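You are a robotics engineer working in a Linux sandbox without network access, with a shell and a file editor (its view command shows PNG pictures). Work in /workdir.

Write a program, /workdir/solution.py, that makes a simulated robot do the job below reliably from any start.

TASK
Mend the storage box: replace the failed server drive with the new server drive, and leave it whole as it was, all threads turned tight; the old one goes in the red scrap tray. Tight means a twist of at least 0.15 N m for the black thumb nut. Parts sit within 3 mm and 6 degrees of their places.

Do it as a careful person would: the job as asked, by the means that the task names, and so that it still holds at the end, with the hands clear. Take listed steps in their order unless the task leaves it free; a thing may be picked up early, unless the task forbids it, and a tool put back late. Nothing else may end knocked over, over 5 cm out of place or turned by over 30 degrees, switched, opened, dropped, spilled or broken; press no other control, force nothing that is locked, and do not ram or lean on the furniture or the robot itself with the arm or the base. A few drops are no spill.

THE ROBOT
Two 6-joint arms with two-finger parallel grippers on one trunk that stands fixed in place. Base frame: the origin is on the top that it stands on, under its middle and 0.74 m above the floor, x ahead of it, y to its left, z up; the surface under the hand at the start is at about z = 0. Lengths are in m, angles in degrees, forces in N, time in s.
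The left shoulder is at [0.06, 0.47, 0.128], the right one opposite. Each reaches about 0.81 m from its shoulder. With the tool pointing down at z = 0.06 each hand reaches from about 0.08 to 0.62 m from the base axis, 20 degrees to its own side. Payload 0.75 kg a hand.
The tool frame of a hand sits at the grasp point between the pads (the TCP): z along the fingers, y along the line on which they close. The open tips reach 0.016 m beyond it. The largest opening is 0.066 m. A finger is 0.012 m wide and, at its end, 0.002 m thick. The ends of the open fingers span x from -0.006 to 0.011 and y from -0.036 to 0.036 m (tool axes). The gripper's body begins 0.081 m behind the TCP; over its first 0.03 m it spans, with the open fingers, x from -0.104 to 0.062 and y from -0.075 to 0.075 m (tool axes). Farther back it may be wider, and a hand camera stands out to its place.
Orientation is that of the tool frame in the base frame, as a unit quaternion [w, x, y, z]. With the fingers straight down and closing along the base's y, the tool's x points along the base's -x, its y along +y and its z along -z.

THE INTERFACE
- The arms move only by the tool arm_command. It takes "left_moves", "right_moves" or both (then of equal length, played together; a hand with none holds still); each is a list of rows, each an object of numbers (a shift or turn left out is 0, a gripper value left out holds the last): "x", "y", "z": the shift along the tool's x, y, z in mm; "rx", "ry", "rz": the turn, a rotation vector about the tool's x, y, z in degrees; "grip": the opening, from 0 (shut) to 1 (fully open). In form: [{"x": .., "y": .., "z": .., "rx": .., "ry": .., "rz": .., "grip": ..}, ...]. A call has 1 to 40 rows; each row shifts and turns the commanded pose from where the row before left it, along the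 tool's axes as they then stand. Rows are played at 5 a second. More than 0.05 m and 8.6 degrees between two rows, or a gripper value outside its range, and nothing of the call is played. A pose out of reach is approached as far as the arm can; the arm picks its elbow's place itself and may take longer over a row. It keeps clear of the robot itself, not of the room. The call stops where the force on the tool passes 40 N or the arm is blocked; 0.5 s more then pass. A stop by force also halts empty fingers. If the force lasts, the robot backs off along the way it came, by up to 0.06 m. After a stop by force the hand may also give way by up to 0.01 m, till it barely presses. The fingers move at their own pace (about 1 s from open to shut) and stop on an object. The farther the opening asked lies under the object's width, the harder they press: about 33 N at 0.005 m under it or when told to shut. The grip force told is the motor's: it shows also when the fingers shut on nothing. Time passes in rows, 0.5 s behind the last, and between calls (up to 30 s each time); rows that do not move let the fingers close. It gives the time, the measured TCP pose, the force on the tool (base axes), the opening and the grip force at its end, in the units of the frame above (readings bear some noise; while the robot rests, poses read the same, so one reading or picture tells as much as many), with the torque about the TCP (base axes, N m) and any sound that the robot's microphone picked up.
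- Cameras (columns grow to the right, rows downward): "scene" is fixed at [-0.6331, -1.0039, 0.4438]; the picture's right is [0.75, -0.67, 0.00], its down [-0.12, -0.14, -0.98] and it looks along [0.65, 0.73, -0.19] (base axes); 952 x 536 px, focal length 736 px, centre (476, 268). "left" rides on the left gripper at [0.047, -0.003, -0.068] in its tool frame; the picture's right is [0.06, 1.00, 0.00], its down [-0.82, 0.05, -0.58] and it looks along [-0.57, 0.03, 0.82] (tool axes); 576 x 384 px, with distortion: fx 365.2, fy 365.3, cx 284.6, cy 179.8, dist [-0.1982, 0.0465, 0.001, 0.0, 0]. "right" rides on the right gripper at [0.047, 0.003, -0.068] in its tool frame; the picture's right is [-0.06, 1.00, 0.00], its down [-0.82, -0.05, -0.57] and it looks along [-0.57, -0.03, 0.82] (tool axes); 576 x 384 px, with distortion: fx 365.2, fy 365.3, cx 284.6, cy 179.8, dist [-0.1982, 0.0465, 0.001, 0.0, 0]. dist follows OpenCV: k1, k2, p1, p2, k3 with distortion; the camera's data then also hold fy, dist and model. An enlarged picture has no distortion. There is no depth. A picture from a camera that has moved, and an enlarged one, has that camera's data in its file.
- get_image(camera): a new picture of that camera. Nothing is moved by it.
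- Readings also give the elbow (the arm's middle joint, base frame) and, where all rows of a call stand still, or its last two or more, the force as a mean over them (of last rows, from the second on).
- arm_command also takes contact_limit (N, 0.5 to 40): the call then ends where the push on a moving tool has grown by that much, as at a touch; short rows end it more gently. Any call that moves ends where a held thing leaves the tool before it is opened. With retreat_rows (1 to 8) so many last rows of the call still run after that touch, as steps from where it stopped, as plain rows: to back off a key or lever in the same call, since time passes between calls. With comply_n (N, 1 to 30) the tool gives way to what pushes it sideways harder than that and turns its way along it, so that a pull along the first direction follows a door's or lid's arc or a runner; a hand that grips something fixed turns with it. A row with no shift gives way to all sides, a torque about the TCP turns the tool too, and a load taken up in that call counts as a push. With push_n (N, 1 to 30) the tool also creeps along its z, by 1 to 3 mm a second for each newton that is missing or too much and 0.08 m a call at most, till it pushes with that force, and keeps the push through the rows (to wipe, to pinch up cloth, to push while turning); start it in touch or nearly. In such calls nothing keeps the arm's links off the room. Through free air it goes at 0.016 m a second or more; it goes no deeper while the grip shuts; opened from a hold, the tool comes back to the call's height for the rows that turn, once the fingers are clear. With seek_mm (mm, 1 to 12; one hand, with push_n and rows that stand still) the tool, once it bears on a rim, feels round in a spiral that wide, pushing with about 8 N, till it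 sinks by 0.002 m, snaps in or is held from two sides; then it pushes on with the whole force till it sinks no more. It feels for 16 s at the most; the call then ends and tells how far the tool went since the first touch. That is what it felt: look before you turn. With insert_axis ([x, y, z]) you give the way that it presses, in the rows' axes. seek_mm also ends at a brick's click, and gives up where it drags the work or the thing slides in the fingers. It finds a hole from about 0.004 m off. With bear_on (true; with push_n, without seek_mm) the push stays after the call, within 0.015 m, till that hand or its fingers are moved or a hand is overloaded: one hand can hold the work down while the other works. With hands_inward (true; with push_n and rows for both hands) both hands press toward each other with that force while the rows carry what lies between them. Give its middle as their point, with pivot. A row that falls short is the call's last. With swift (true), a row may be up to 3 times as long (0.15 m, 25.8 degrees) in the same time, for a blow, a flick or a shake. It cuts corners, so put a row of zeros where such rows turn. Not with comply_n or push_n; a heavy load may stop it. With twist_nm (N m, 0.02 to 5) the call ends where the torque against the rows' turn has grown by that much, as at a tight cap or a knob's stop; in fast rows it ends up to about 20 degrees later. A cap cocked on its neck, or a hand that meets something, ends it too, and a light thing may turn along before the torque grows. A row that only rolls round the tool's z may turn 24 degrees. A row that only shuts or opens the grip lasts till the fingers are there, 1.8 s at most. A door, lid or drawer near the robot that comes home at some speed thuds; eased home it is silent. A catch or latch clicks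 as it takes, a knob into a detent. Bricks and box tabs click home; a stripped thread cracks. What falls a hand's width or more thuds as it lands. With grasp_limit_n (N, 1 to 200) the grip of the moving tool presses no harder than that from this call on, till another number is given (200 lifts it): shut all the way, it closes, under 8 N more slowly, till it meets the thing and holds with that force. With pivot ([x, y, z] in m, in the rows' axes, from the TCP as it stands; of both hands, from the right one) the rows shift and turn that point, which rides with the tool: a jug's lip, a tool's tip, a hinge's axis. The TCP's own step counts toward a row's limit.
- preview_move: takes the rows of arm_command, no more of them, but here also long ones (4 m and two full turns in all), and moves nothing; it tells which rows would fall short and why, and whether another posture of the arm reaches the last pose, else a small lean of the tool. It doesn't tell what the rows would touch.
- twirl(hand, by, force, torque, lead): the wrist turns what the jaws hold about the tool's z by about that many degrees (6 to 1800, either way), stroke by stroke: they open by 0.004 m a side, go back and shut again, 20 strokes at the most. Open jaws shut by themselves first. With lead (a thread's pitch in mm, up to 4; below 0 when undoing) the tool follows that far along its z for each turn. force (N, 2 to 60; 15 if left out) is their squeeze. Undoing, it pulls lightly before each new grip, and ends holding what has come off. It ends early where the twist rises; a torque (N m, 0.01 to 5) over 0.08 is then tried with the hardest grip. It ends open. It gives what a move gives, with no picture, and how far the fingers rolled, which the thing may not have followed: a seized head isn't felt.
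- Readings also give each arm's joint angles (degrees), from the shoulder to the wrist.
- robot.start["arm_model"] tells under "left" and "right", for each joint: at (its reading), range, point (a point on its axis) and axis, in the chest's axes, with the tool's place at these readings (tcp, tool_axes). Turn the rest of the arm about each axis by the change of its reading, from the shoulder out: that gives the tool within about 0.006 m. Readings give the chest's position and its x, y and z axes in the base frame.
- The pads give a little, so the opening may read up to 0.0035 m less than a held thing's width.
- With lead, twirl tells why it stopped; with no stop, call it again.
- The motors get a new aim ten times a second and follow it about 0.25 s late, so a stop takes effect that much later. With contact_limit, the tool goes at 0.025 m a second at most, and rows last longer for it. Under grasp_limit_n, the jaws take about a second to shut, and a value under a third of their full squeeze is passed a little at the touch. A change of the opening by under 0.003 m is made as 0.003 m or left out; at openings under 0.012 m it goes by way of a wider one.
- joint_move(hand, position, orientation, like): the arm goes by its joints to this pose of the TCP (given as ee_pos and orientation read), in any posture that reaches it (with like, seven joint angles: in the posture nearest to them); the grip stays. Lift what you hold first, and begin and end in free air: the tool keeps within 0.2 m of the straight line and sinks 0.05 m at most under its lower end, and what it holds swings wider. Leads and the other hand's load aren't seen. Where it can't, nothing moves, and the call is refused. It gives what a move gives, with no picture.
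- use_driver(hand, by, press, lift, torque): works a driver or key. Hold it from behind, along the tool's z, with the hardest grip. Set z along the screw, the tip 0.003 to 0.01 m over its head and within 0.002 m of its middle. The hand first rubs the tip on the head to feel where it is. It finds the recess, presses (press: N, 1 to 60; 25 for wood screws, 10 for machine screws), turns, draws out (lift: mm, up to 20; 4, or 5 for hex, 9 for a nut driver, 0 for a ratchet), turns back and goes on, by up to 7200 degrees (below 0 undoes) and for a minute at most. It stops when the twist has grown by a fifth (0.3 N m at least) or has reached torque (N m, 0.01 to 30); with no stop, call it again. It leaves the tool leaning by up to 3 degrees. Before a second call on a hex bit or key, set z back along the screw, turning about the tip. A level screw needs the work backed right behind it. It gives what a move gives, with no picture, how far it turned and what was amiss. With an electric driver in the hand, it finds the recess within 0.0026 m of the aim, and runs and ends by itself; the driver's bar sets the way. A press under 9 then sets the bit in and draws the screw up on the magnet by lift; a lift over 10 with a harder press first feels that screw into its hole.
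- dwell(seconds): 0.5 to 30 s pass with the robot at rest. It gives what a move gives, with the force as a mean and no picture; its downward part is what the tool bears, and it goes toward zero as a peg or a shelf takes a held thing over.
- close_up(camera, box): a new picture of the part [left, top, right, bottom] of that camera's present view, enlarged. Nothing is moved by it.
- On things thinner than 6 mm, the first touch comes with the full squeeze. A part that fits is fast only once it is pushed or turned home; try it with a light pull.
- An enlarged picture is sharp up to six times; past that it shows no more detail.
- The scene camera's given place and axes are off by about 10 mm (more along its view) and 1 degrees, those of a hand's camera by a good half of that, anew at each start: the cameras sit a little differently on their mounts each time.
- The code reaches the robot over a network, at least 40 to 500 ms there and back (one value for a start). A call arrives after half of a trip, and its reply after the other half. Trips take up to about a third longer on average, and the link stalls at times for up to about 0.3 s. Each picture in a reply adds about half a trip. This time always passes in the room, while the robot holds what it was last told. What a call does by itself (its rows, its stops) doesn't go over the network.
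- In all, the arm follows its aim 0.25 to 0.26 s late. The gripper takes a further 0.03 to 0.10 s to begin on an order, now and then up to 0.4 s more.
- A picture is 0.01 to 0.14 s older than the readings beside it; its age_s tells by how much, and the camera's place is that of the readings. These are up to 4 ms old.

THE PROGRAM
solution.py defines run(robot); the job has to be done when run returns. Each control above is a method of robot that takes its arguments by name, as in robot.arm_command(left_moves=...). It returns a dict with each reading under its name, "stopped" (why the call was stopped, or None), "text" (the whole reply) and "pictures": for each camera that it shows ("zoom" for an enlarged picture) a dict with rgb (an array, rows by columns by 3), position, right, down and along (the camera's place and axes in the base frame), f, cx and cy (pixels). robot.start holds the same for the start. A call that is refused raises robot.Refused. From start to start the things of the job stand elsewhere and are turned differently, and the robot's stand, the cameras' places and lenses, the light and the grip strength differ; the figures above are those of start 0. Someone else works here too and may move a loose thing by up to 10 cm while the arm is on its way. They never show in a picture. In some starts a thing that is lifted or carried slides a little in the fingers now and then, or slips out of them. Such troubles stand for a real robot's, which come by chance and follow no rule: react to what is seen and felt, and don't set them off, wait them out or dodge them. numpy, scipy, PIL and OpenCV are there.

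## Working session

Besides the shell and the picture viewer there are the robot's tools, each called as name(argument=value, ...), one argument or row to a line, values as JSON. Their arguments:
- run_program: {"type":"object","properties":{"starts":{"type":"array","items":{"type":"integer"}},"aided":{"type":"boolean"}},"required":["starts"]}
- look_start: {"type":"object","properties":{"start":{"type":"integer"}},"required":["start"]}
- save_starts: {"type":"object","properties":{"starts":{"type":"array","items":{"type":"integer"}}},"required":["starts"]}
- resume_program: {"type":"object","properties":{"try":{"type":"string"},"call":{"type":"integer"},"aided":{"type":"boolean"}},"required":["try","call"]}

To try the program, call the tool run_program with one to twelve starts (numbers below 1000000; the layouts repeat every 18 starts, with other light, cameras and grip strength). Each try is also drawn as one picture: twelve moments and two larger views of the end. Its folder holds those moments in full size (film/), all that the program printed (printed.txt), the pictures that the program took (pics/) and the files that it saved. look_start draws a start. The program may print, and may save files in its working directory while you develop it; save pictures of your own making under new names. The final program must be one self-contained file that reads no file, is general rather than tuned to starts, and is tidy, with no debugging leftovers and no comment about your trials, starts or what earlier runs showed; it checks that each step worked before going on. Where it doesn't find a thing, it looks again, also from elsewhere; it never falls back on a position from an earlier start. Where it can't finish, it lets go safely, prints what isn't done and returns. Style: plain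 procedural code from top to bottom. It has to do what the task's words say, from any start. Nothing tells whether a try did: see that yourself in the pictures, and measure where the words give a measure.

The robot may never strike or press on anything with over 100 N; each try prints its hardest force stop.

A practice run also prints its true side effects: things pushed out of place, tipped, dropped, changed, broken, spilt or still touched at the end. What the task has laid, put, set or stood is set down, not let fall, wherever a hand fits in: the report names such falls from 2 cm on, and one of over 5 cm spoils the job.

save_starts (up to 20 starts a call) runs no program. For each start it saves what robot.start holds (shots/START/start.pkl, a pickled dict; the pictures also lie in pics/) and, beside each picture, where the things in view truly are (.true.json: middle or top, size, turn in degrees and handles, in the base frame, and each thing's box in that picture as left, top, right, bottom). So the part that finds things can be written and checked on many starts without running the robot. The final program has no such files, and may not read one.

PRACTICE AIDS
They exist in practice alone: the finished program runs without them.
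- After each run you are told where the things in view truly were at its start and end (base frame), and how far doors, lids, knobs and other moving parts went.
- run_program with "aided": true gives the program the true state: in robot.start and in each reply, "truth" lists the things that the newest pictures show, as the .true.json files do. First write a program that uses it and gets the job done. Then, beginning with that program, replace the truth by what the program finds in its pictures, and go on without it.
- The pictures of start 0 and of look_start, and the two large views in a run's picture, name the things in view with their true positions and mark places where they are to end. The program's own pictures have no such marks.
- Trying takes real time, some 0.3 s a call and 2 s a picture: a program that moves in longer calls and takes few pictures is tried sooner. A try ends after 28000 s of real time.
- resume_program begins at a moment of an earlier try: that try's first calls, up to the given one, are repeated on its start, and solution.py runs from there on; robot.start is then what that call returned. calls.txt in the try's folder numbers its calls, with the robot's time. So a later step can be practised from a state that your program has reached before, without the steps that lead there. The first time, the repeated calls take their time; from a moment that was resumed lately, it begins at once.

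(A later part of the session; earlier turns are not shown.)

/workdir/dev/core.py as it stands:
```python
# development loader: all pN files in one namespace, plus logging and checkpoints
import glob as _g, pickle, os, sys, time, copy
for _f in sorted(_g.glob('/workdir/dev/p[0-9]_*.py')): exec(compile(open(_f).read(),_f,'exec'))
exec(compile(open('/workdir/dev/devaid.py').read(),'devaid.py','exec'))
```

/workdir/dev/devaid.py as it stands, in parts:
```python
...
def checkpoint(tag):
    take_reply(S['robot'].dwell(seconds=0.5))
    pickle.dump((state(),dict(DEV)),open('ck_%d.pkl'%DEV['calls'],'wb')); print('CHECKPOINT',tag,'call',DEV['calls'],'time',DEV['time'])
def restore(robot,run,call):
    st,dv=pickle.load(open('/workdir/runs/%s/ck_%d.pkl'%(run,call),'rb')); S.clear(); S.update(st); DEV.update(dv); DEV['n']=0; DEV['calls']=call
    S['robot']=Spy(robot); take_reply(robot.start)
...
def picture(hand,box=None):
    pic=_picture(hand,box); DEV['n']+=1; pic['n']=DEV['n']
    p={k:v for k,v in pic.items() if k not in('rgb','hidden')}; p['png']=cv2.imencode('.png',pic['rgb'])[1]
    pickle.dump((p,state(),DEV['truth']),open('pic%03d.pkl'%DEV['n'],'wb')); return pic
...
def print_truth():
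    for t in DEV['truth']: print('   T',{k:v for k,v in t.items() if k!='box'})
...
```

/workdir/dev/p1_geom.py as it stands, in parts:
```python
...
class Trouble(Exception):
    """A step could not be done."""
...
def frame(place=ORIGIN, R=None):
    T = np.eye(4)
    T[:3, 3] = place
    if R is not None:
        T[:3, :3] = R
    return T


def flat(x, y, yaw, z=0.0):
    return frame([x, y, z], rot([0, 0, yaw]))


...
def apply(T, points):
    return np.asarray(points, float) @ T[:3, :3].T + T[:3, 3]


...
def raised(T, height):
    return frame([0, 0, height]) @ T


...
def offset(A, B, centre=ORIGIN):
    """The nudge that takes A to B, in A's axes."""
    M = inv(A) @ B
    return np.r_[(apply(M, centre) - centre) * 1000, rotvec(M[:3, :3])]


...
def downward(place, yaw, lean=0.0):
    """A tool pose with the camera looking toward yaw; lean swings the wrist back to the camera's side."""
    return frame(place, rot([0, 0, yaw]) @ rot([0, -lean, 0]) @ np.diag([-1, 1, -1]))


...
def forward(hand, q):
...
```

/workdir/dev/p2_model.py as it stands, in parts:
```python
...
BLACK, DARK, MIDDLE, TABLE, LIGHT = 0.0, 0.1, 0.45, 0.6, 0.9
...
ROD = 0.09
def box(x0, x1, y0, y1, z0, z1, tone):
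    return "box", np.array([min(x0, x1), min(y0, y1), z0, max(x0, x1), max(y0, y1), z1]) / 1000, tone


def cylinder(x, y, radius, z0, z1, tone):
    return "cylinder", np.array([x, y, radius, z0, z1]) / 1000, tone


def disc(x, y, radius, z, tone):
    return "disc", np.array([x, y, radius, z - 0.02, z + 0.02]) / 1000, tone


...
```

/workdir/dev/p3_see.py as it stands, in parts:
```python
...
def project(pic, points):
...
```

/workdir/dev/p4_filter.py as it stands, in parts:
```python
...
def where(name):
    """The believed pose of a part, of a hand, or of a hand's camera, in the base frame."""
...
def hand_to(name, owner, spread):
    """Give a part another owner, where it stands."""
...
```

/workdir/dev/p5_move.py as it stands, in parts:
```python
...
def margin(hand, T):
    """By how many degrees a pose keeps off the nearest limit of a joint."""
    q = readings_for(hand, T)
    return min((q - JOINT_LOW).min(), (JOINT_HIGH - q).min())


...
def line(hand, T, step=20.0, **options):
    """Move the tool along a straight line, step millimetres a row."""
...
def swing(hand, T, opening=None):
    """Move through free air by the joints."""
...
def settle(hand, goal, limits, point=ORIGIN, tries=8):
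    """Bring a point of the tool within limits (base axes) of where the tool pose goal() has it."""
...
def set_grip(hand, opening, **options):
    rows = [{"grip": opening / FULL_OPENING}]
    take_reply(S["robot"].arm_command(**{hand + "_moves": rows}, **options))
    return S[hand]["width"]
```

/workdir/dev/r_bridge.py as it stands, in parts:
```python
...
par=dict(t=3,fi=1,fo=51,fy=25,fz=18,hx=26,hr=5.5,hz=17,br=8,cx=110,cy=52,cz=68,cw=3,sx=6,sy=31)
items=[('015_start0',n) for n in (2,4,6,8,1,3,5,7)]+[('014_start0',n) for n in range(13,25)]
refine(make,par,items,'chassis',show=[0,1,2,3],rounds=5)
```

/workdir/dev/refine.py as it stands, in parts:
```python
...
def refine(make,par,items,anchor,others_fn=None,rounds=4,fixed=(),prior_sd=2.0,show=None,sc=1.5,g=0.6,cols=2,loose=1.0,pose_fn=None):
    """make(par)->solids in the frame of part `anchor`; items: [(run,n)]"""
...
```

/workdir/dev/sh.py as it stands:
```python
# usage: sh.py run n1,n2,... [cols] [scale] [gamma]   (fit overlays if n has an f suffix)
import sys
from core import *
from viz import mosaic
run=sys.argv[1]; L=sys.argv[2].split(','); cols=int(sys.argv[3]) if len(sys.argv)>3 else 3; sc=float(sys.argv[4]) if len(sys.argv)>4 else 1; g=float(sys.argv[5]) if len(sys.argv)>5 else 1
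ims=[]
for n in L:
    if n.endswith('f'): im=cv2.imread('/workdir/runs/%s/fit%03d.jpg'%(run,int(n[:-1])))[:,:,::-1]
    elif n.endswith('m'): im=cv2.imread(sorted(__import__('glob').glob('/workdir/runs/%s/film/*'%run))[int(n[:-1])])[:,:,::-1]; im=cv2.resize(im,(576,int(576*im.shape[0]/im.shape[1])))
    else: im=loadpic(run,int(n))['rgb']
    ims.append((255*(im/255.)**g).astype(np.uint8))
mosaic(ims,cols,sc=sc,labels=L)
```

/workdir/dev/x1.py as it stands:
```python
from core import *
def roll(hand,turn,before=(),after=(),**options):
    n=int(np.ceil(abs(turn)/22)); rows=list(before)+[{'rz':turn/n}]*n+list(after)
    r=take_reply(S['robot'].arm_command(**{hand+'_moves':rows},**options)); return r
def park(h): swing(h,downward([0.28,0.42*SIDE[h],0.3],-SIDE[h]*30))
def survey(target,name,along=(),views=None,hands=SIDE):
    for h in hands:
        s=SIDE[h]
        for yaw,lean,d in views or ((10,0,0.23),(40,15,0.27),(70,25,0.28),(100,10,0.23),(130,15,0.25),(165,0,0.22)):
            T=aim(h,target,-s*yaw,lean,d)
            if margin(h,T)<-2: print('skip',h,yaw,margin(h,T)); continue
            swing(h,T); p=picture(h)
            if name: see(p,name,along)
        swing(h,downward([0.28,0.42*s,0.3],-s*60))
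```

View /workdir/pics/a.png

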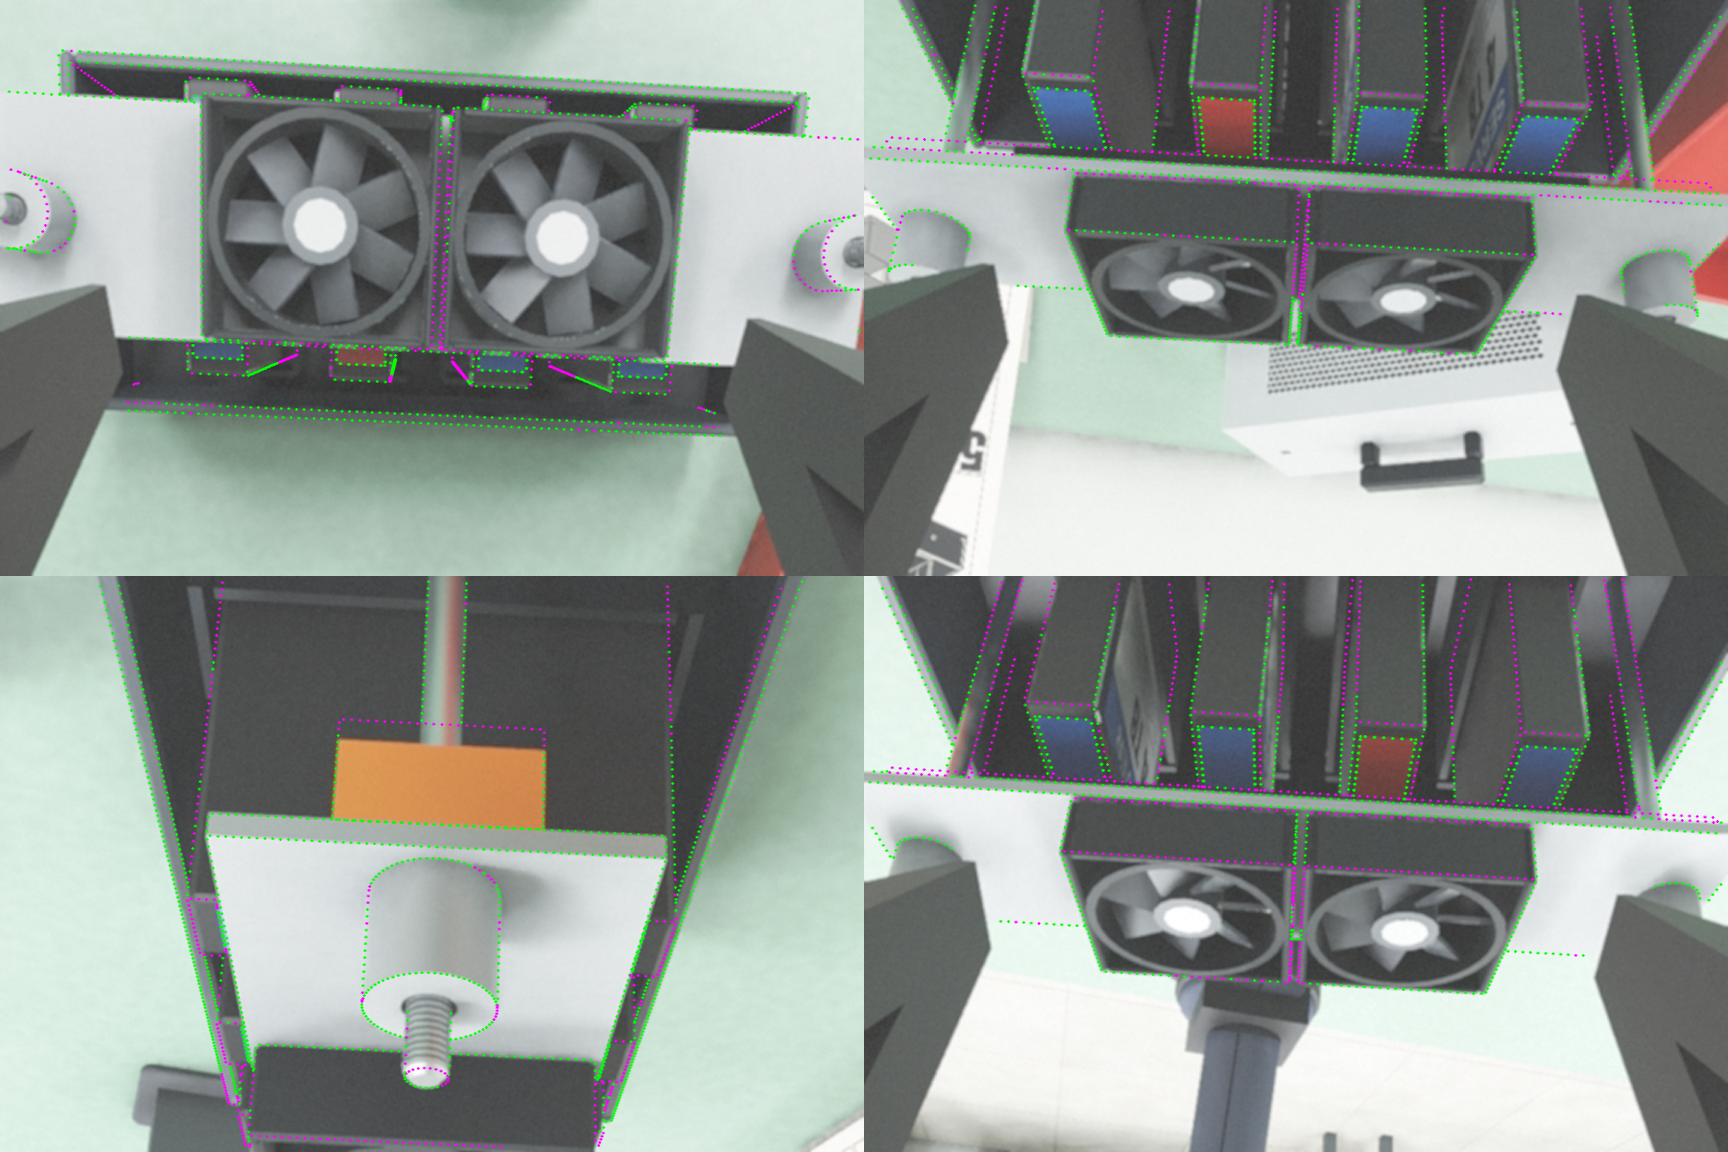

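```bash
cd /workdir
python - <<'E'
p='/workdir/dev/p2_model.py'; s=open(p).read()
a=s.index('NUT = ['); b=s.index('SLACK =')
s=s[:a]+'''BOTH = (1, -1)
NUT = [cylinder(0, 0, 11.9, 0, 15, DARK), disc(0, 0, 2.6, 15, BLACK)]
DRIVE = [box(-7.5, 7.5, -35, 35, 0, 100, DARK), box(-6.1, 6.1, -31, 31, 99.9, 100.05, 0.4)]
MODEL = {
    "chassis": [box(-109.8, 109.8, 49 * s, 51.7 * s, 0, 67.5, DARK) for s in BOTH]
               + [box(107.1 * s, 109.8 * s, -51.7, 51.7, 0, 67.5, DARK) for s in BOTH]
               + [box(-108, 108, -50, 50, 0, 5, DARK)] + [cylinder(90 * s, 0, 2.5, 5, 156.5, LIGHT) for s in BOTH],
    "hood": [box(-110, 110, -52, 52, 0, 83, LIGHT), box(-36, 36, -7, 7, 100, 112, DARK)]
            + [box(24 * s, 36 * s, -6.5, 6.5, 83, 100, DARK) for s in BOTH],
    "bridge": [box(-100, 100, -26, 26, 0, 3, LIGHT)] + [box(1.2 * s, 50.6 * s, -24.8, 24.8, 3, 17.5, DARK) for s in BOTH]
              + [disc(26 * s, 0, 5.3, 17.6, LIGHT) for s in BOTH] + [cylinder(90 * s, 0, 7.9, 3, 18, 0.8) for s in BOTH],
    "bar": [box(-100, 100, -12, 12, 2, 14, MIDDLE)],
    "left nut": NUT,
    "right nut": NUT,
    "new drive": DRIVE,
    **{"drive %d" % k: DRIVE for k in range(4)},
}
SEAT = {"hood": frame([0, 0, 0.068]), "bridge": frame([0, 0, 0.130]), "bar": frame([0, 0, 0.116]),
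        "left nut": frame([-ROD, 0, 0.151]), "right nut": frame([ROD, 0, 0.151]),
        **{"drive %d" % k: frame([0.036 * k - 0.054, 0, 0.016]) for k in range(4)}}

'''+s[b:]
open(p,'w').write(s)
E
cat >> dev/x1.py <<'E'
DRIVES=tuple('drive %d'%k for k in range(4))
def zoom_on(h,pt,half):
    u=project(S['robot'].start['pictures'][h] if 0 else LENS,apply(inv(where(h+' camera')),np.array(pt)))
    x0=int(np.clip(u[0]-half*1.5,0,576-3*half)); y0=int(np.clip(u[1]-half,0,384-2*half))
    return picture(h,[x0,y0,x0+3*half,y0+2*half])
LENS=dict(f=365.2,cx=284.6,cy=179.8,dist=[-0.1982,0.0465,0.001,0,0])
def force(h): return np.array(S['reply'][h+'_contact_force'])
def take(h,n,hold,opening,lift,up=0.045):
    G=lambda z=0:raised(where(n)@hold,z)
    print('take',n,margin(h,G()),margin(h,G(lift)))
    swing(h,G(up),opening); see(picture(h),n); line(h,G(0.02),8); settle(h,lambda:G(0.02),[1,1,2,.7,.7,1]); line(h,G(),8); settle(h,G,[.7,.7,1,.5,.5,.7]); see(picture(h),n)
    a=where(h); print('width',set_grip(h,0),gap(where(h),a)); hand_to(n,h,[.5]*6); see(picture(h),n)
    a=where(h)
    for z in np.arange(1,int(lift/0.02)+2)/(int(lift/0.02)+1)*lift:
        line(h,raised(a,z),6); print(' lift %.3f'%z,gap(where(h),raised(a,z)),force(h),S[h]['width'])
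        if force(h)[2]<-15: raise Trouble('stuck')
    see(picture(h),n)
def carry(h,n,T): return T@inv(where(n))@where(h)
def lay(h,n,H,over,opening):
    P=lambda z:carry(h,n,raised(H,z))
    swing(h,P(over)); line(h,P(0.01)); settle(h,lambda:P(0.01),[2,2,1,.7,.7,2]); line(h,P(-0.001),3); print('lay',gap(where(n),H),force(h))
    hand_to(n,None,[1,1,1,.5,.5,1]); set_grip(h,opening); line(h,raised(where(h),0.05)); see(picture(h),n); line(h,raised(where(h),0.12))
E
cat > solution.py <<'E'
import sys; sys.path.insert(0,'/workdir/dev')
from x1 import *
def run(robot):
    restore(robot,'014_start0',197)
    for n in ('bridge','bar')+DRIVES: put(n,SEAT[n],[.4,.4,.2,.2,.2,.3],'chassis')
    C=lambda *p:apply(where('chassis'),np.array(p)/1000)
    h='right'
    T=aim(h,C(0,0,130),70,15,0.22); swing(h,T); see(picture(h),'chassis',('bridge','bar')+DRIVES)
    take(h,'bridge',downward([0,0,0.0195],180,10),0.066,0.04)
    # look at its underside with the other hand
    line(h,raised(where(h),0.05))
    H=carry(h,'bridge',frame(where('bridge')[:3,3]+[0.05,-0.05,0.02],rot([-35,0,0])@where('bridge')[:3,:3]))
    print(margin(h,H)); line(h,H); pt=apply(where('bridge'),[-0.09,0,0])
    T=aim('left',pt,-80,62,0.22,-0.1); print(margin('left',T),T[:3,3]); swing('left',T); picture('left'); zoom_on('left',pt,40); park('left')
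    line(h,carry(h,'bridge',flat(0.2,-0.05,-76,0.2)))
    lay(h,'bridge',flat(0.30,-0.10,-90),0.17,0.066)
    checkpoint('bridge off')
    T=aim(h,C(0,0,130),70,15,0.22); swing(h,T); see(picture(h),'chassis',('bar',)+DRIVES); zoom_on(h,C(0,0,130),110); zoom_on(h,C(90,0,130),40); park(h)
    h='left'
    T=aim(h,C(0,0,130),-70,15,0.22); swing(h,T); see(picture(h),'chassis',('bar',)+DRIVES)
    take(h,'bar',downward([0,0,0.0195],0,10),0.045,0.055)
    line(h,raised(where(h),0.04))
    H=carry(h,'bar',frame(where('bar')[:3,3]+[0.05,0.05,0.02],rot([35,0,0])@where('bar')[:3,:3]))
    print(margin(h,H)); line(h,H); pt=apply(where('bar'),[0.09,0,0])
    T=aim('right',pt,80,62,0.22,-0.1); print(margin('right',T),T[:3,3]); swing('right',T); picture('right'); zoom_on('right',pt,40); park('right')
    line(h,carry(h,'bar',flat(0.2,0.08,-76,0.2)))
    lay(h,'bar',flat(0.30,0.48,-90),0.17,0.045); park(h)
    checkpoint('bar off')
    h='right'
    for yaw,lean,d in ((104,-20,0.2),(14,-20,0.2),(194,0,0.2),(150,15,0.2)):
        T=aim(h,C(0,0,100),yaw,lean,d,-0.25); print(yaw,margin(h,T),T[:3,3]); 
        if margin(h,T)>0: swing(h,T); see(picture(h),'chassis',DRIVES); zoom_on(h,C(0,0,60),90)
    print_truth()
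E
```

```text
(no output)
```

resume_program(
  try="014_start0",
  call=197,
  aided=true,
)

```text
start 0: the program ran to its end; ended at 611 s after 84 calls; force stops 0; side effects: none; picture: runs/016_start0/film.png
truly, at the start (base frame, m): storage box chassis middle [0.154, 0.017, 0.079], turned -76.0 degrees; storage box hood middle [0.154, 0.017, 0.125], turned -76.0 degrees; new server drive middle [0.158, -0.245, 0.054], turned -90.0 degrees; black thumb nut middle [0.132, 0.105, 0.158], turned -76.0 degrees; black thumb nut middle [0.176, -0.07, 0.158], turned -76.0 degrees; red scrap tray middle [0.193, 0.245, 0.018], turned -90.0 degrees; leaflet middle [0.457, -0.28, 0.133], turned -93.0 degrees
truly, at the end (base frame, m): storage box chassis middle [0.154, 0.018, 0.079], turned -76.0 degrees; orange clamp bar middle [0.296, 0.479, 0.007], turned -90.0 degrees; fan bridge middle [0.295, -0.099, 0.009], turned -90.0 degrees; storage box hood middle [0.405, 0.169, 0.056], turned -50.0 degrees; server drive middle [0.141, 0.07, 0.066], turned -76.0 degrees; server drive middle [0.15, 0.035, 0.066], turned -76.0 degrees; new server drive middle [0.158, -0.245, 0.054], turned -90.0 degrees; server drive middle [0.167, -0.034, 0.066], turned -76.0 degrees; failed server drive middle [0.159, 0.0, 0.066], turned -76.0 degrees; scrap tray top [0.193, 0.245, 0.004], turned -90.0 degrees; red scrap tray middle [0.193, 0.245, 0.018], turned -90.0 degrees; leaflet middle [0.457, -0.28, 0.133], turned -93.0 degrees
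1.6] 0.023
 lift 0.037 [ 0.49  0.42 -2.26  0.16 -0.07  0.03] [ 0.3 -3.4 -1. ] 0.023
 lift 0.055 [ 0.24  0.37  1.47 -0.   -0.01  0.06] [-0.3  1.8 -1.9] 0.023
   pic 16 left bar score 1.00 n 172 [-0.07 -0.02 -0.14 -0.06  0.01  0.02] 
-13.9955652096221
12.91508111237766 [ 0.2  -0.15  0.19]
lay [-0.16 -0.63  0.93 -0.24 -0.1   0.07] [-3.  -1.2  5.7]
   pic 19 left bar score 1.00 n 143 [-0.95  0.17 -1.47  0.02  0.39 -0.07] 
CHECKPOINT bar off call 275 time 598.3
104 -14.80231547429857 [0.15 0.03 0.23]
14 -14.79893614449221 [0.18 0.02 0.23]
194 12.339163528501047 [0.19 0.02 0.22]
   pic 20 right chassis score 0.75 n 681 [-0.51  0.39 -0.1   0.21  0.    0.11] 
150 27.352175576849376 [ 0.21 -0.01  0.21]
   pic 22 right chassis score 0.83 n 672 [-0.29 -0.12  0.3   0.04 -0.05 -0.02] 
   T {'name': 'storage box chassis', 'centre': [0.154, 0.018, 0.079], 'size': [0.22, 0.104, 0.157], 'yaw': -76.0, 'tilt': 0, 'foot_top_z': [0.0, 0.157]}
   T {'name': 'orange clamp bar', 'centre': [0.296, 0.479, 0.007], 'size': [0.2, 0.024, 0.014], 'yaw': -90.0, 'tilt': 0, 'foot_top_z': [0.0, 0.014]}
   T {'name': 'fan bridge', 'centre': [0.295, -0.099, 0.009], 'size': [0.2, 0.052, 0.018], 'yaw': -90.0, 'tilt': 0, 'foot_top_z': [0.0, 0.018]}
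   T {'name': 'storage box hood', 'centre': [0.405, 0.169, 0.056], 'size': [0.22, 0.104, 0.112], 'yaw': -50.0, 'tilt': 0, 'foot_top_z': [0.0, 0.112]}
   T {'name': 'server drive', 'centre': [0.141, 0.07, 0.066], 'size': [0.015, 0.07, 0.1], 'yaw': -76.0, 'tilt': 0, 'foot_top_z': [0.016, 0.116]}
   T {'name': 'server drive', 'centre': [0.15, 0.035, 0.066], 'size': [0.015, 0.07, 0.1], 'yaw': -76.0, 'tilt': 0, 'foot_top_z': [0.016, 0.116]}
   T {'name': 'new server drive', 'centre': [0.158, -0.245, 0.054], 'size': [0.015, 0.07, 0.1], 'yaw': -90.0, 'tilt': 0, 'foot_top_z': [0.004, 0.104]}
   T {'name': 'server drive', 'centre': [0.167, -0.034, 0.066], 'size': [0.015, 0.07, 0.1], 'yaw': -76.0, 'tilt': 0, 'foot_top_z': [0.016, 0.116]}
   T {'name': 'failed server drive', 'centre': [0.159, 0.0, 0.066], 'size': [0.015, 0.07, 0.1], 'yaw': -76.0, 'tilt': 0, 'foot_top_z': [0.016, 0.116]}
   T {'name': 'scrap tray', 'top': [0.193, 0.245, 0.004], 'size': [0.13, 0.16], 'yaw': -90.0}
   T {'name': 'red scrap tray', 'centre': [0.193, 0.245, 0.018], 'size': [0.14, 0.17, 0.035], 'yaw': -90.0, 'tilt': 0, 'foot_top_z': [0.0, 0.035]}
   T {'name': 'leaflet', 'centre': [0.457, -0.28, 0.133], 'size': [0.42, 0.193, 0.265], 'yaw': -93.0, 'tilt': 0, 'foot_top_z': [0.0, 0.265]}
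```

```bash
cd /workdir/dev && cat ../runs/016_start0/printed.txt | cut -c1-250 | grep -v "  T "; python sh.py 016_start0 2f,4f,7,10,11,14f,15f,18,21,23,20f,22f 3 1 0.6
```

```text
   pic 1 right chassis score 0.80 n 484 [-0.05  0.13 -0.19  0.2  -0.09 -0.06] 
take bridge 23.35771338189646 23.35771338189646
   pic 2 right bridge score 0.95 n 186 [ 0.04  0.51  0.18  0.06 -0.03 -0.03] 
   pic 3 right bridge score 0.88 n 276 [ 0.52  0.11  0.27  0.12 -0.04 -0.04] 
width 0.051 [ 0.49 -0.22  0.08 -0.05 -0.15  0.01]
   pic 4 right bridge score 0.88 n 255 [ 0.61  0.39  0.16  0.2  -0.04 -0.01] 
 lift 0.013 [-0.45  1.14  1.55 -0.11  0.17  0.16] [0.3 1.3 2. ] 0.051
 lift 0.027 [-0.57  1.31 -2.9  -0.2   0.25  0.01] [1.9 4.4 0.6] 0.051
 lift 0.040 [-0.13 -2.19 -4.56 -0.62 -0.03 -0.18] [-0.9 -2.7 -3.5] 0.051
   pic 5 right bridge score 0.88 n 274 [-0.02  0.02 -0.19  0.04 -0.27  0.02] 
-23.286349519439824
9.949914783489135 [0.14 0.2  0.2 ]
lay [ 0.77  0.44  1.66  0.11 -0.19  0.02] [-1.5 -2.  -0.1]
   pic 8 right bridge score 0.91 n 206 [ 0.19 -0.41 -0.1  -0.12 -0.37  0.11] 
CHECKPOINT bridge off call 238 time 515.0
   pic 9 right chassis score 0.85 n 544 [-0.04 -0.2  -0.23  0.06  0.03  0.09] 
   pic 12 left chassis score 0.92 n 639 [-0.32 -0.47 -0.12 -0.27  0.18  0.07] 
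take bar 22.250543685899075 22.250543685899075
   pic 13 left bar score 1.00 n 150 [-0.39  0.19  0.61  0.04  0.11 -0.08] 
   pic 14 left bar score 0.99 n 207 [-0.4  -0.15  0.14  0.    0.04 -0.03] 
width 0.023 [-0.42  0.36 -0.01  0.1   0.22  0.05]
   pic 15 left bar score 0.99 n 168 [-0.39 -0.02  0.19  0.02 -0.11  0.05] 
 lift 0.018 [ 0.45 -0.49  0.07  0.16 -0.06  0.  ] [ 0.   0.7 -1.6] 0.023
 lift 0.037 [ 0.49  0.42 -2.26  0.16 -0.07  0.03] [ 0.3 -3.4 -1. ] 0.023
 lift 0.055 [ 0.24  0.37  1.47 -0.   -0.01  0.06] [-0.3  1.8 -1.9] 0.023
   pic 16 left bar score 1.00 n 172 [-0.07 -0.02 -0.14 -0.06  0.01  0.02] 
-13.9955652096221
12.91508111237766 [ 0.2  -0.15  0.19]
lay [-0.16 -0.63  0.93 -0.24 -0.1   0.07] [-3.  -1.2  5.7]
   pic 19 left bar score 1.00 n 143 [-0.95  0.17 -1.47  0.02  0.39 -0.07] 
CHECKPOINT bar off call 275 time 598.3
104 -14.80231547429857 [0.15 0.03 0.23]
14 -14.79893614449221 [0.18 0.02 0.23]
194 12.339163528501047 [0.19 0.02 0.22]
   pic 20 right chassis score 0.75 n 681 [-0.51  0.39 -0.1   0.21  0.    0.11] 
150 27.352175576849376 [ 0.21 -0.01  0.21]
   pic 22 right chassis score 0.83 n 672 [-0.29 -0.12  0.3   0.04 -0.05 -0.02] 
```

View /workdir/pics/a.png

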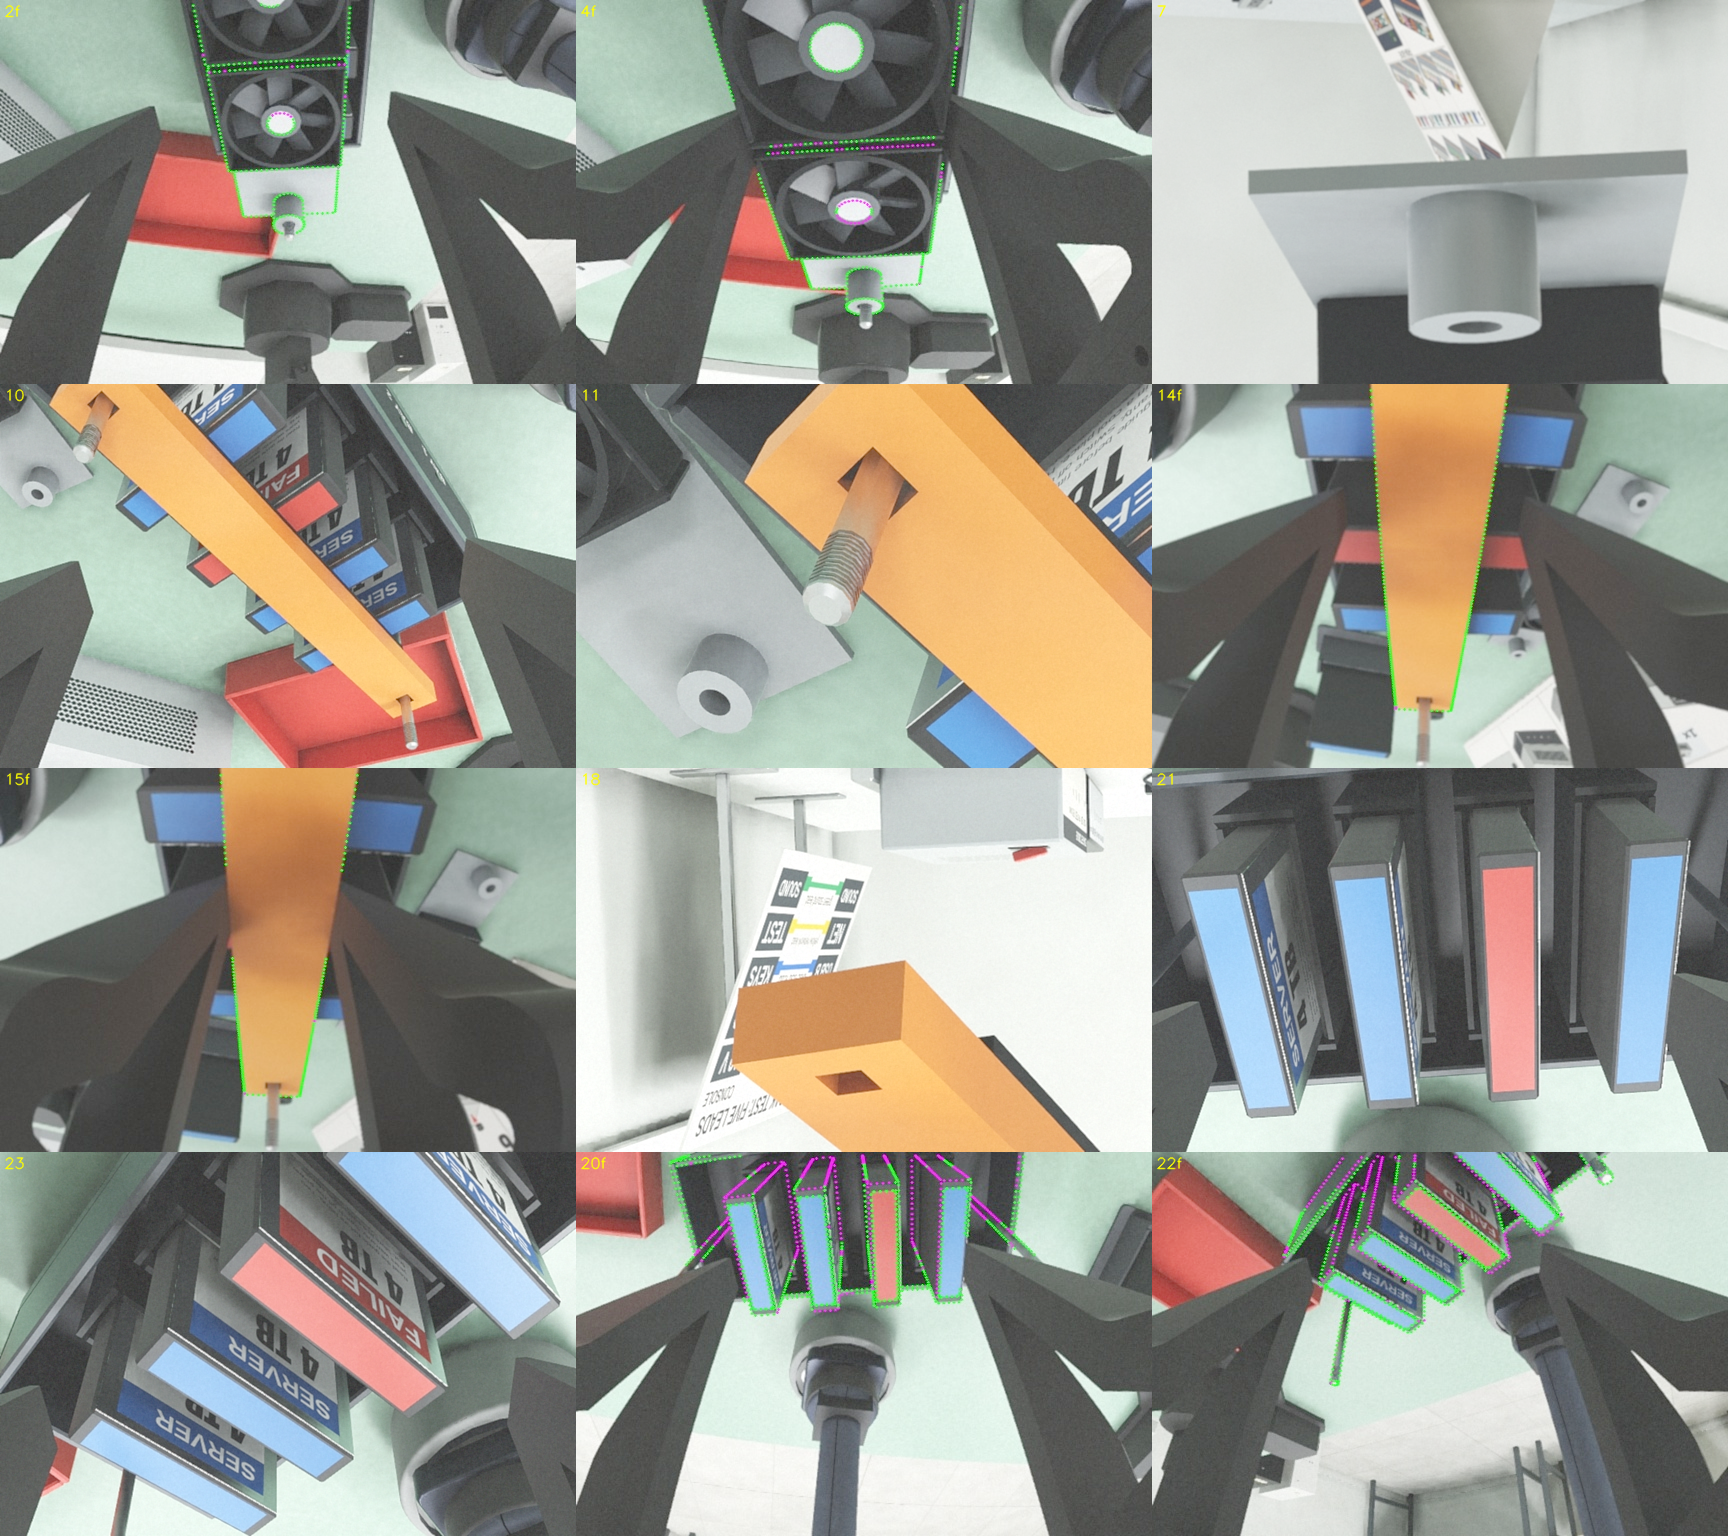

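```bash
cd /workdir && cat > solution.py <<'E'
import sys; sys.path.insert(0,'/workdir/dev')
from x1 import *
def run(robot):
    restore(robot,'016_start0',275)
    C=lambda *p:apply(where('chassis'),np.array(p)/1000)
    h='right'; n='drive 2'
    T=aim(h,C(0,0,100),150,15,0.2,-0.25); swing(h,T); see(picture(h),'chassis',DRIVES)
    hold=downward([0,0,0.098],-90,0)
    G=lambda z=0:raised(where(n)@hold,z)
    print(margin(h,G()),margin(h,G(0.11)))
    swing(h,G(0.05),0.024); see(picture(h),n); line(h,G(0.024),8); settle(h,lambda:G(0.024),[1,1,2,.7,.7,1]); line(h,G(),8); settle(h,G,[.7,.7,1,.5,.5,.7]); see(picture(h),n)
    a=where(h); print('width',set_grip(h,0),gap(where(h),a)); hand_to(n,h,[.5]*6); see(picture(h),n)
    a=where(h)
    for z in (3,6,10,15,20,30,45,60,80,110):
        z/=1000; line(h,raised(a,z),4); print(' lift %.3f'%z,gap(where(h),raised(a,z)),force(h),S[h]['width'])
        if force(h)[2]<-25: raise Trouble('stuck')
    see(picture(h),n); print_truth(); checkpoint('old out')
    swing(h,raised(downward([0.3,-0.15,0.22],130),0))
    o='left'
    for yaw,lean,d in ((-166,-20,0.17),(-76,-20,0.2),(-150,0,0.17),(14,-20,0.17)):
        T=aim(o,C(18,0,80),yaw,lean,d,-0.25); print(yaw,margin(o,T),T[:3,3])
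        if margin(o,T)>0: swing(o,T); see(picture(o),'chassis',DRIVES[:2]+DRIVES[3:]); zoom_on(o,C(18,0,30),45)
    pt=apply(where(n),[0,0,0.02]); T=aim(o,pt,-70,50,0.18,-0.25); print(margin(o,T),T[:3,3])
    if margin(o,T)>0 and T[2,3]>0.17: swing(o,T); see(picture(o),n); zoom_on(o,pt,60)
    park(o)
    # keep-out probes
    for x,y,z in ((0.119,0.067,0.17),(0.10,0.06,0.17),(0.08,0.06,0.17),(0.06,0.06,0.17),(0.12,0.067,0.28),(0.09,0.0,0.17),(0.12,0.0,0.11),(0.14,0.0,0.02)):
        A=forward(o,S[o]['q']); B=downward([x,y,z],90)
        rows=[dict(zip(("x","y","z","rx","ry","rz"),offset(P,Q).tolist())) for P,Q in ((A,raised(B,0.05)),(raised(B,0.05),B))]+[{'rz':20}]*15
        r=robot.preview_move(left_moves=rows); print((x,y,z),r['text'][:600])
E
```

```text
(no output)
```

resume_program(
  try="016_start0",
  call=275,
  aided=true,
)

```text
start 0: the program ran to its end; ended at 682 s after 46 calls; force stops 0; side effects: wj nas failed is still touched; picture: runs/017_start0/film.png
truly, at the start (base frame, m): storage box chassis middle [0.154, 0.017, 0.079], turned -76.0 degrees; storage box hood middle [0.154, 0.017, 0.125], turned -76.0 degrees; new server drive middle [0.158, -0.245, 0.054], turned -90.0 degrees; black thumb nut middle [0.132, 0.105, 0.158], turned -76.0 degrees; black thumb nut middle [0.176, -0.07, 0.158], turned -76.0 degrees; red scrap tray middle [0.193, 0.245, 0.018], turned -90.0 degrees; leaflet middle [0.457, -0.28, 0.133], turned -93.0 degrees
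truly, at the end (base frame, m): storage box chassis middle [0.154, 0.018, 0.079], turned -76.0 degrees; orange clamp bar middle [0.297, 0.479, 0.007], turned -90.0 degrees; fan bridge middle [0.295, -0.099, 0.009], turned -90.0 degrees; storage box hood middle [0.405, 0.169, 0.056], turned -50.0 degrees; server drive middle [0.141, 0.07, 0.066], turned -76.0 degrees; server drive middle [0.15, 0.035, 0.066], turned -76.0 degrees; new server drive middle [0.158, -0.245, 0.054], turned -90.0 degrees; server drive middle [0.167, -0.035, 0.066], turned -76.0 degrees; black thumb nut middle [0.264, -0.359, 0.008], turned -4.0 degrees; failed server drive middle [0.292, -0.147, 0.173], turned -139.0 degrees; leaflet middle [0.457, -0.28, 0.133], turned -93.0 degrees; red scrap tray middle [0.193, 0.245, 0.018], turned -90.0 degrees
 -50.0, 'tilt': 0, 'foot_top_z': [0.0, 0.112]}
   T {'name': 'server drive', 'centre': [0.141, 0.07, 0.066], 'size': [0.015, 0.07, 0.1], 'yaw': -76.0, 'tilt': 0, 'foot_top_z': [0.016, 0.116]}
   T {'name': 'server drive', 'centre': [0.15, 0.035, 0.066], 'size': [0.015, 0.07, 0.1], 'yaw': -76.0, 'tilt': 0, 'foot_top_z': [0.016, 0.116]}
   T {'name': 'new server drive', 'centre': [0.158, -0.245, 0.054], 'size': [0.015, 0.07, 0.1], 'yaw': -90.0, 'tilt': 0, 'foot_top_z': [0.004, 0.104]}
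   T {'name': 'server drive', 'centre': [0.167, -0.035, 0.066], 'size': [0.015, 0.07, 0.1], 'yaw': -76.0, 'tilt': 0, 'foot_top_z': [0.016, 0.116]}
   T {'name': 'black thumb nut', 'centre': [0.357, 0.418, 0.008], 'size': [0.024, 0.024, 0.015], 'yaw': 29.0, 'tilt': 0, 'foot_top_z': [0.0, 0.015]}
   T {'name': 'failed server drive', 'centre': [0.159, 0.0, 0.176], 'size': [0.015, 0.07, 0.1], 'yaw': -76.0, 'tilt': 0, 'foot_top_z': [0.126, 0.226]}
   T {'name': 'scrap tray', 'top': [0.193, 0.245, 0.004], 'size': [0.13, 0.16], 'yaw': -90.0}
   T {'name': 'red scrap tray', 'centre': [0.193, 0.245, 0.018], 'size': [0.14, 0.17, 0.035], 'yaw': -90.0, 'tilt': 0, 'foot_top_z': [0.0, 0.035]}
   T {'name': 'leaflet', 'centre': [0.457, -0.28, 0.133], 'size': [0.42, 0.193, 0.265], 'yaw': -93.0, 'tilt': 0, 'foot_top_z': [0.0, 0.265]}
CHECKPOINT old out call 299 time 643.6
-166 12.42836916817241 [ 0.15 -0.    0.17]
   pic 6 left chassis score 0.75 n 522 [ 0.36 -0.94 -1.04 -0.38 -0.12 -0.17] 
-76 -15.066053469516298 [ 0.17 -0.02  0.21]
-150 24.374122195079224 [0.18 0.01 0.18]
   pic 8 left chassis score 0.76 n 544 [-0.21 -0.   -0.71 -0.   -0.05  0.12] 
14 29.33833018658467 [0.18 0.   0.17]
   pic 10 left chassis score 0.77 n 583 [ 0.1   0.8  -0.29 -0.13  0.    0.14] 
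13.38027735309823 [ 0.27 -0.06  0.2 ]
   pic 12 left drive 2 score 0.70 n 121 [ 0.68  2.71 -1.11  0.53  0.04 -0.44] 
(0.119, 0.067, 0.17) every row is in reach
(0.1, 0.06, 0.17) every row is in reach
(0.08, 0.06, 0.17) left hand would fall short: row 1, 2 (row 1: joint 6 at its end (1 is at the shoulder); short by 0.004 m and 1.0 degrees; another posture of the arm reaches the last pose)
(0.06, 0.06, 0.17) left hand would fall short: row 1, 2 (row 1: joint 6 at its end (1 is at the shoulder); short by 0.01 m and 3.0 degrees; another posture of the arm reaches the last pose)
(0.12, 0.067, 0.28) every row is in reach
(0.09, 0.0, 0.17) every row is in reach
(0.12, 0.0, 0.11) every row is in reach
(0.14, 0.0, 0.02) every row is in reach
```

```bash
cd /workdir/dev; cat ../runs/017_start0/printed.txt | cut -c1-250 | grep -v "  T " | head -24; python sh.py 017_start0 3f,4f,5f,7,9,11,13,12f,8f 3 1 0.5
```

```text
   pic 1 right chassis score 0.83 n 695 [-0.26 -0.01  0.24  0.09 -0.03  0.01] 
22.425795544764057 20.36885000920533
   pic 2 right drive 2 score 0.92 n 169 [ 0.08  0.29  0.15  0.03  0.01 -0.07] 
   pic 3 right drive 2 score 0.91 n 292 [ 0.18 -0.35 -0.46 -0.12 -0.05  0.  ] 
width 0.0145 [-0.    0.18  0.1   0.04 -0.01  0.  ]
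   pic 4 right drive 2 score 0.91 n 232 [-0.02 -0.   -0.08 -0.17 -0.05  0.01] 
   [288 arm_command] heard: pop
 lift 0.003 [-0.22 -0.92  0.27 -0.35  0.08 -0.01] [ 0.1 -0.7 -1.1] 0.0145
 lift 0.006 [ 0.36 -0.05  0.08 -0.21  0.02 -0.03] [0.9 0.  0.1] 0.0145
 lift 0.010 [-0.54 -0.05 -2.13 -0.39 -0.02  0.11] [-0.3 -3.4 -2.4] 0.0145
 lift 0.015 [-0.74  0.19 -4.93 -0.35  0.08  0.05] [ 2.2  6.9 -0.6] 0.0145
 lift 0.020 [-0.53 -0.91 -3.92 -0.42  0.1   0.11] [-0.9  1.2 -3.9] 0.0145
 lift 0.030 [-0.32 -0.76 -3.22 -0.52  0.01 -0.2 ] [-0.2 -0.6 -4. ] 0.0145
 lift 0.045 [-0.16 -0.83 -3.32 -0.46  0.17 -0.18] [-0.8 -2.5 -4.5] 0.0145
 lift 0.060 [-0.27 -1.17 -1.89 -0.24  0.09  0.04] [-0.7  0.  -4. ] 0.0145
 lift 0.080 [ 0.5   0.95  0.4   0.43 -0.19  0.09] [1.5 6.4 0.1] 0.0145
 lift 0.110 [-0.43 -0.18  0.03 -0.05  0.05  0.09] [-0.1  1.5 -1.8] 0.0145
   pic 5 right drive 2 score 0.88 n 230 [ 0.08 -0.08 -0.13  0.06  0.02  0.04] 
CHECKPOINT old out call 299 time 643.6
-166 12.42836916817241 [ 0.15 -0.    0.17]
   pic 6 left chassis score 0.75 n 522 [ 0.36 -0.94 -1.04 -0.38 -0.12 -0.17] 
-76 -15.066053469516298 [ 0.17 -0.02  0.21]
-150 24.374122195079224 [0.18 0.01 0.18]
   pic 8 left chassis score 0.76 n 544 [-0.21 -0.   -0.71 -0.   -0.05  0.12] 
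```

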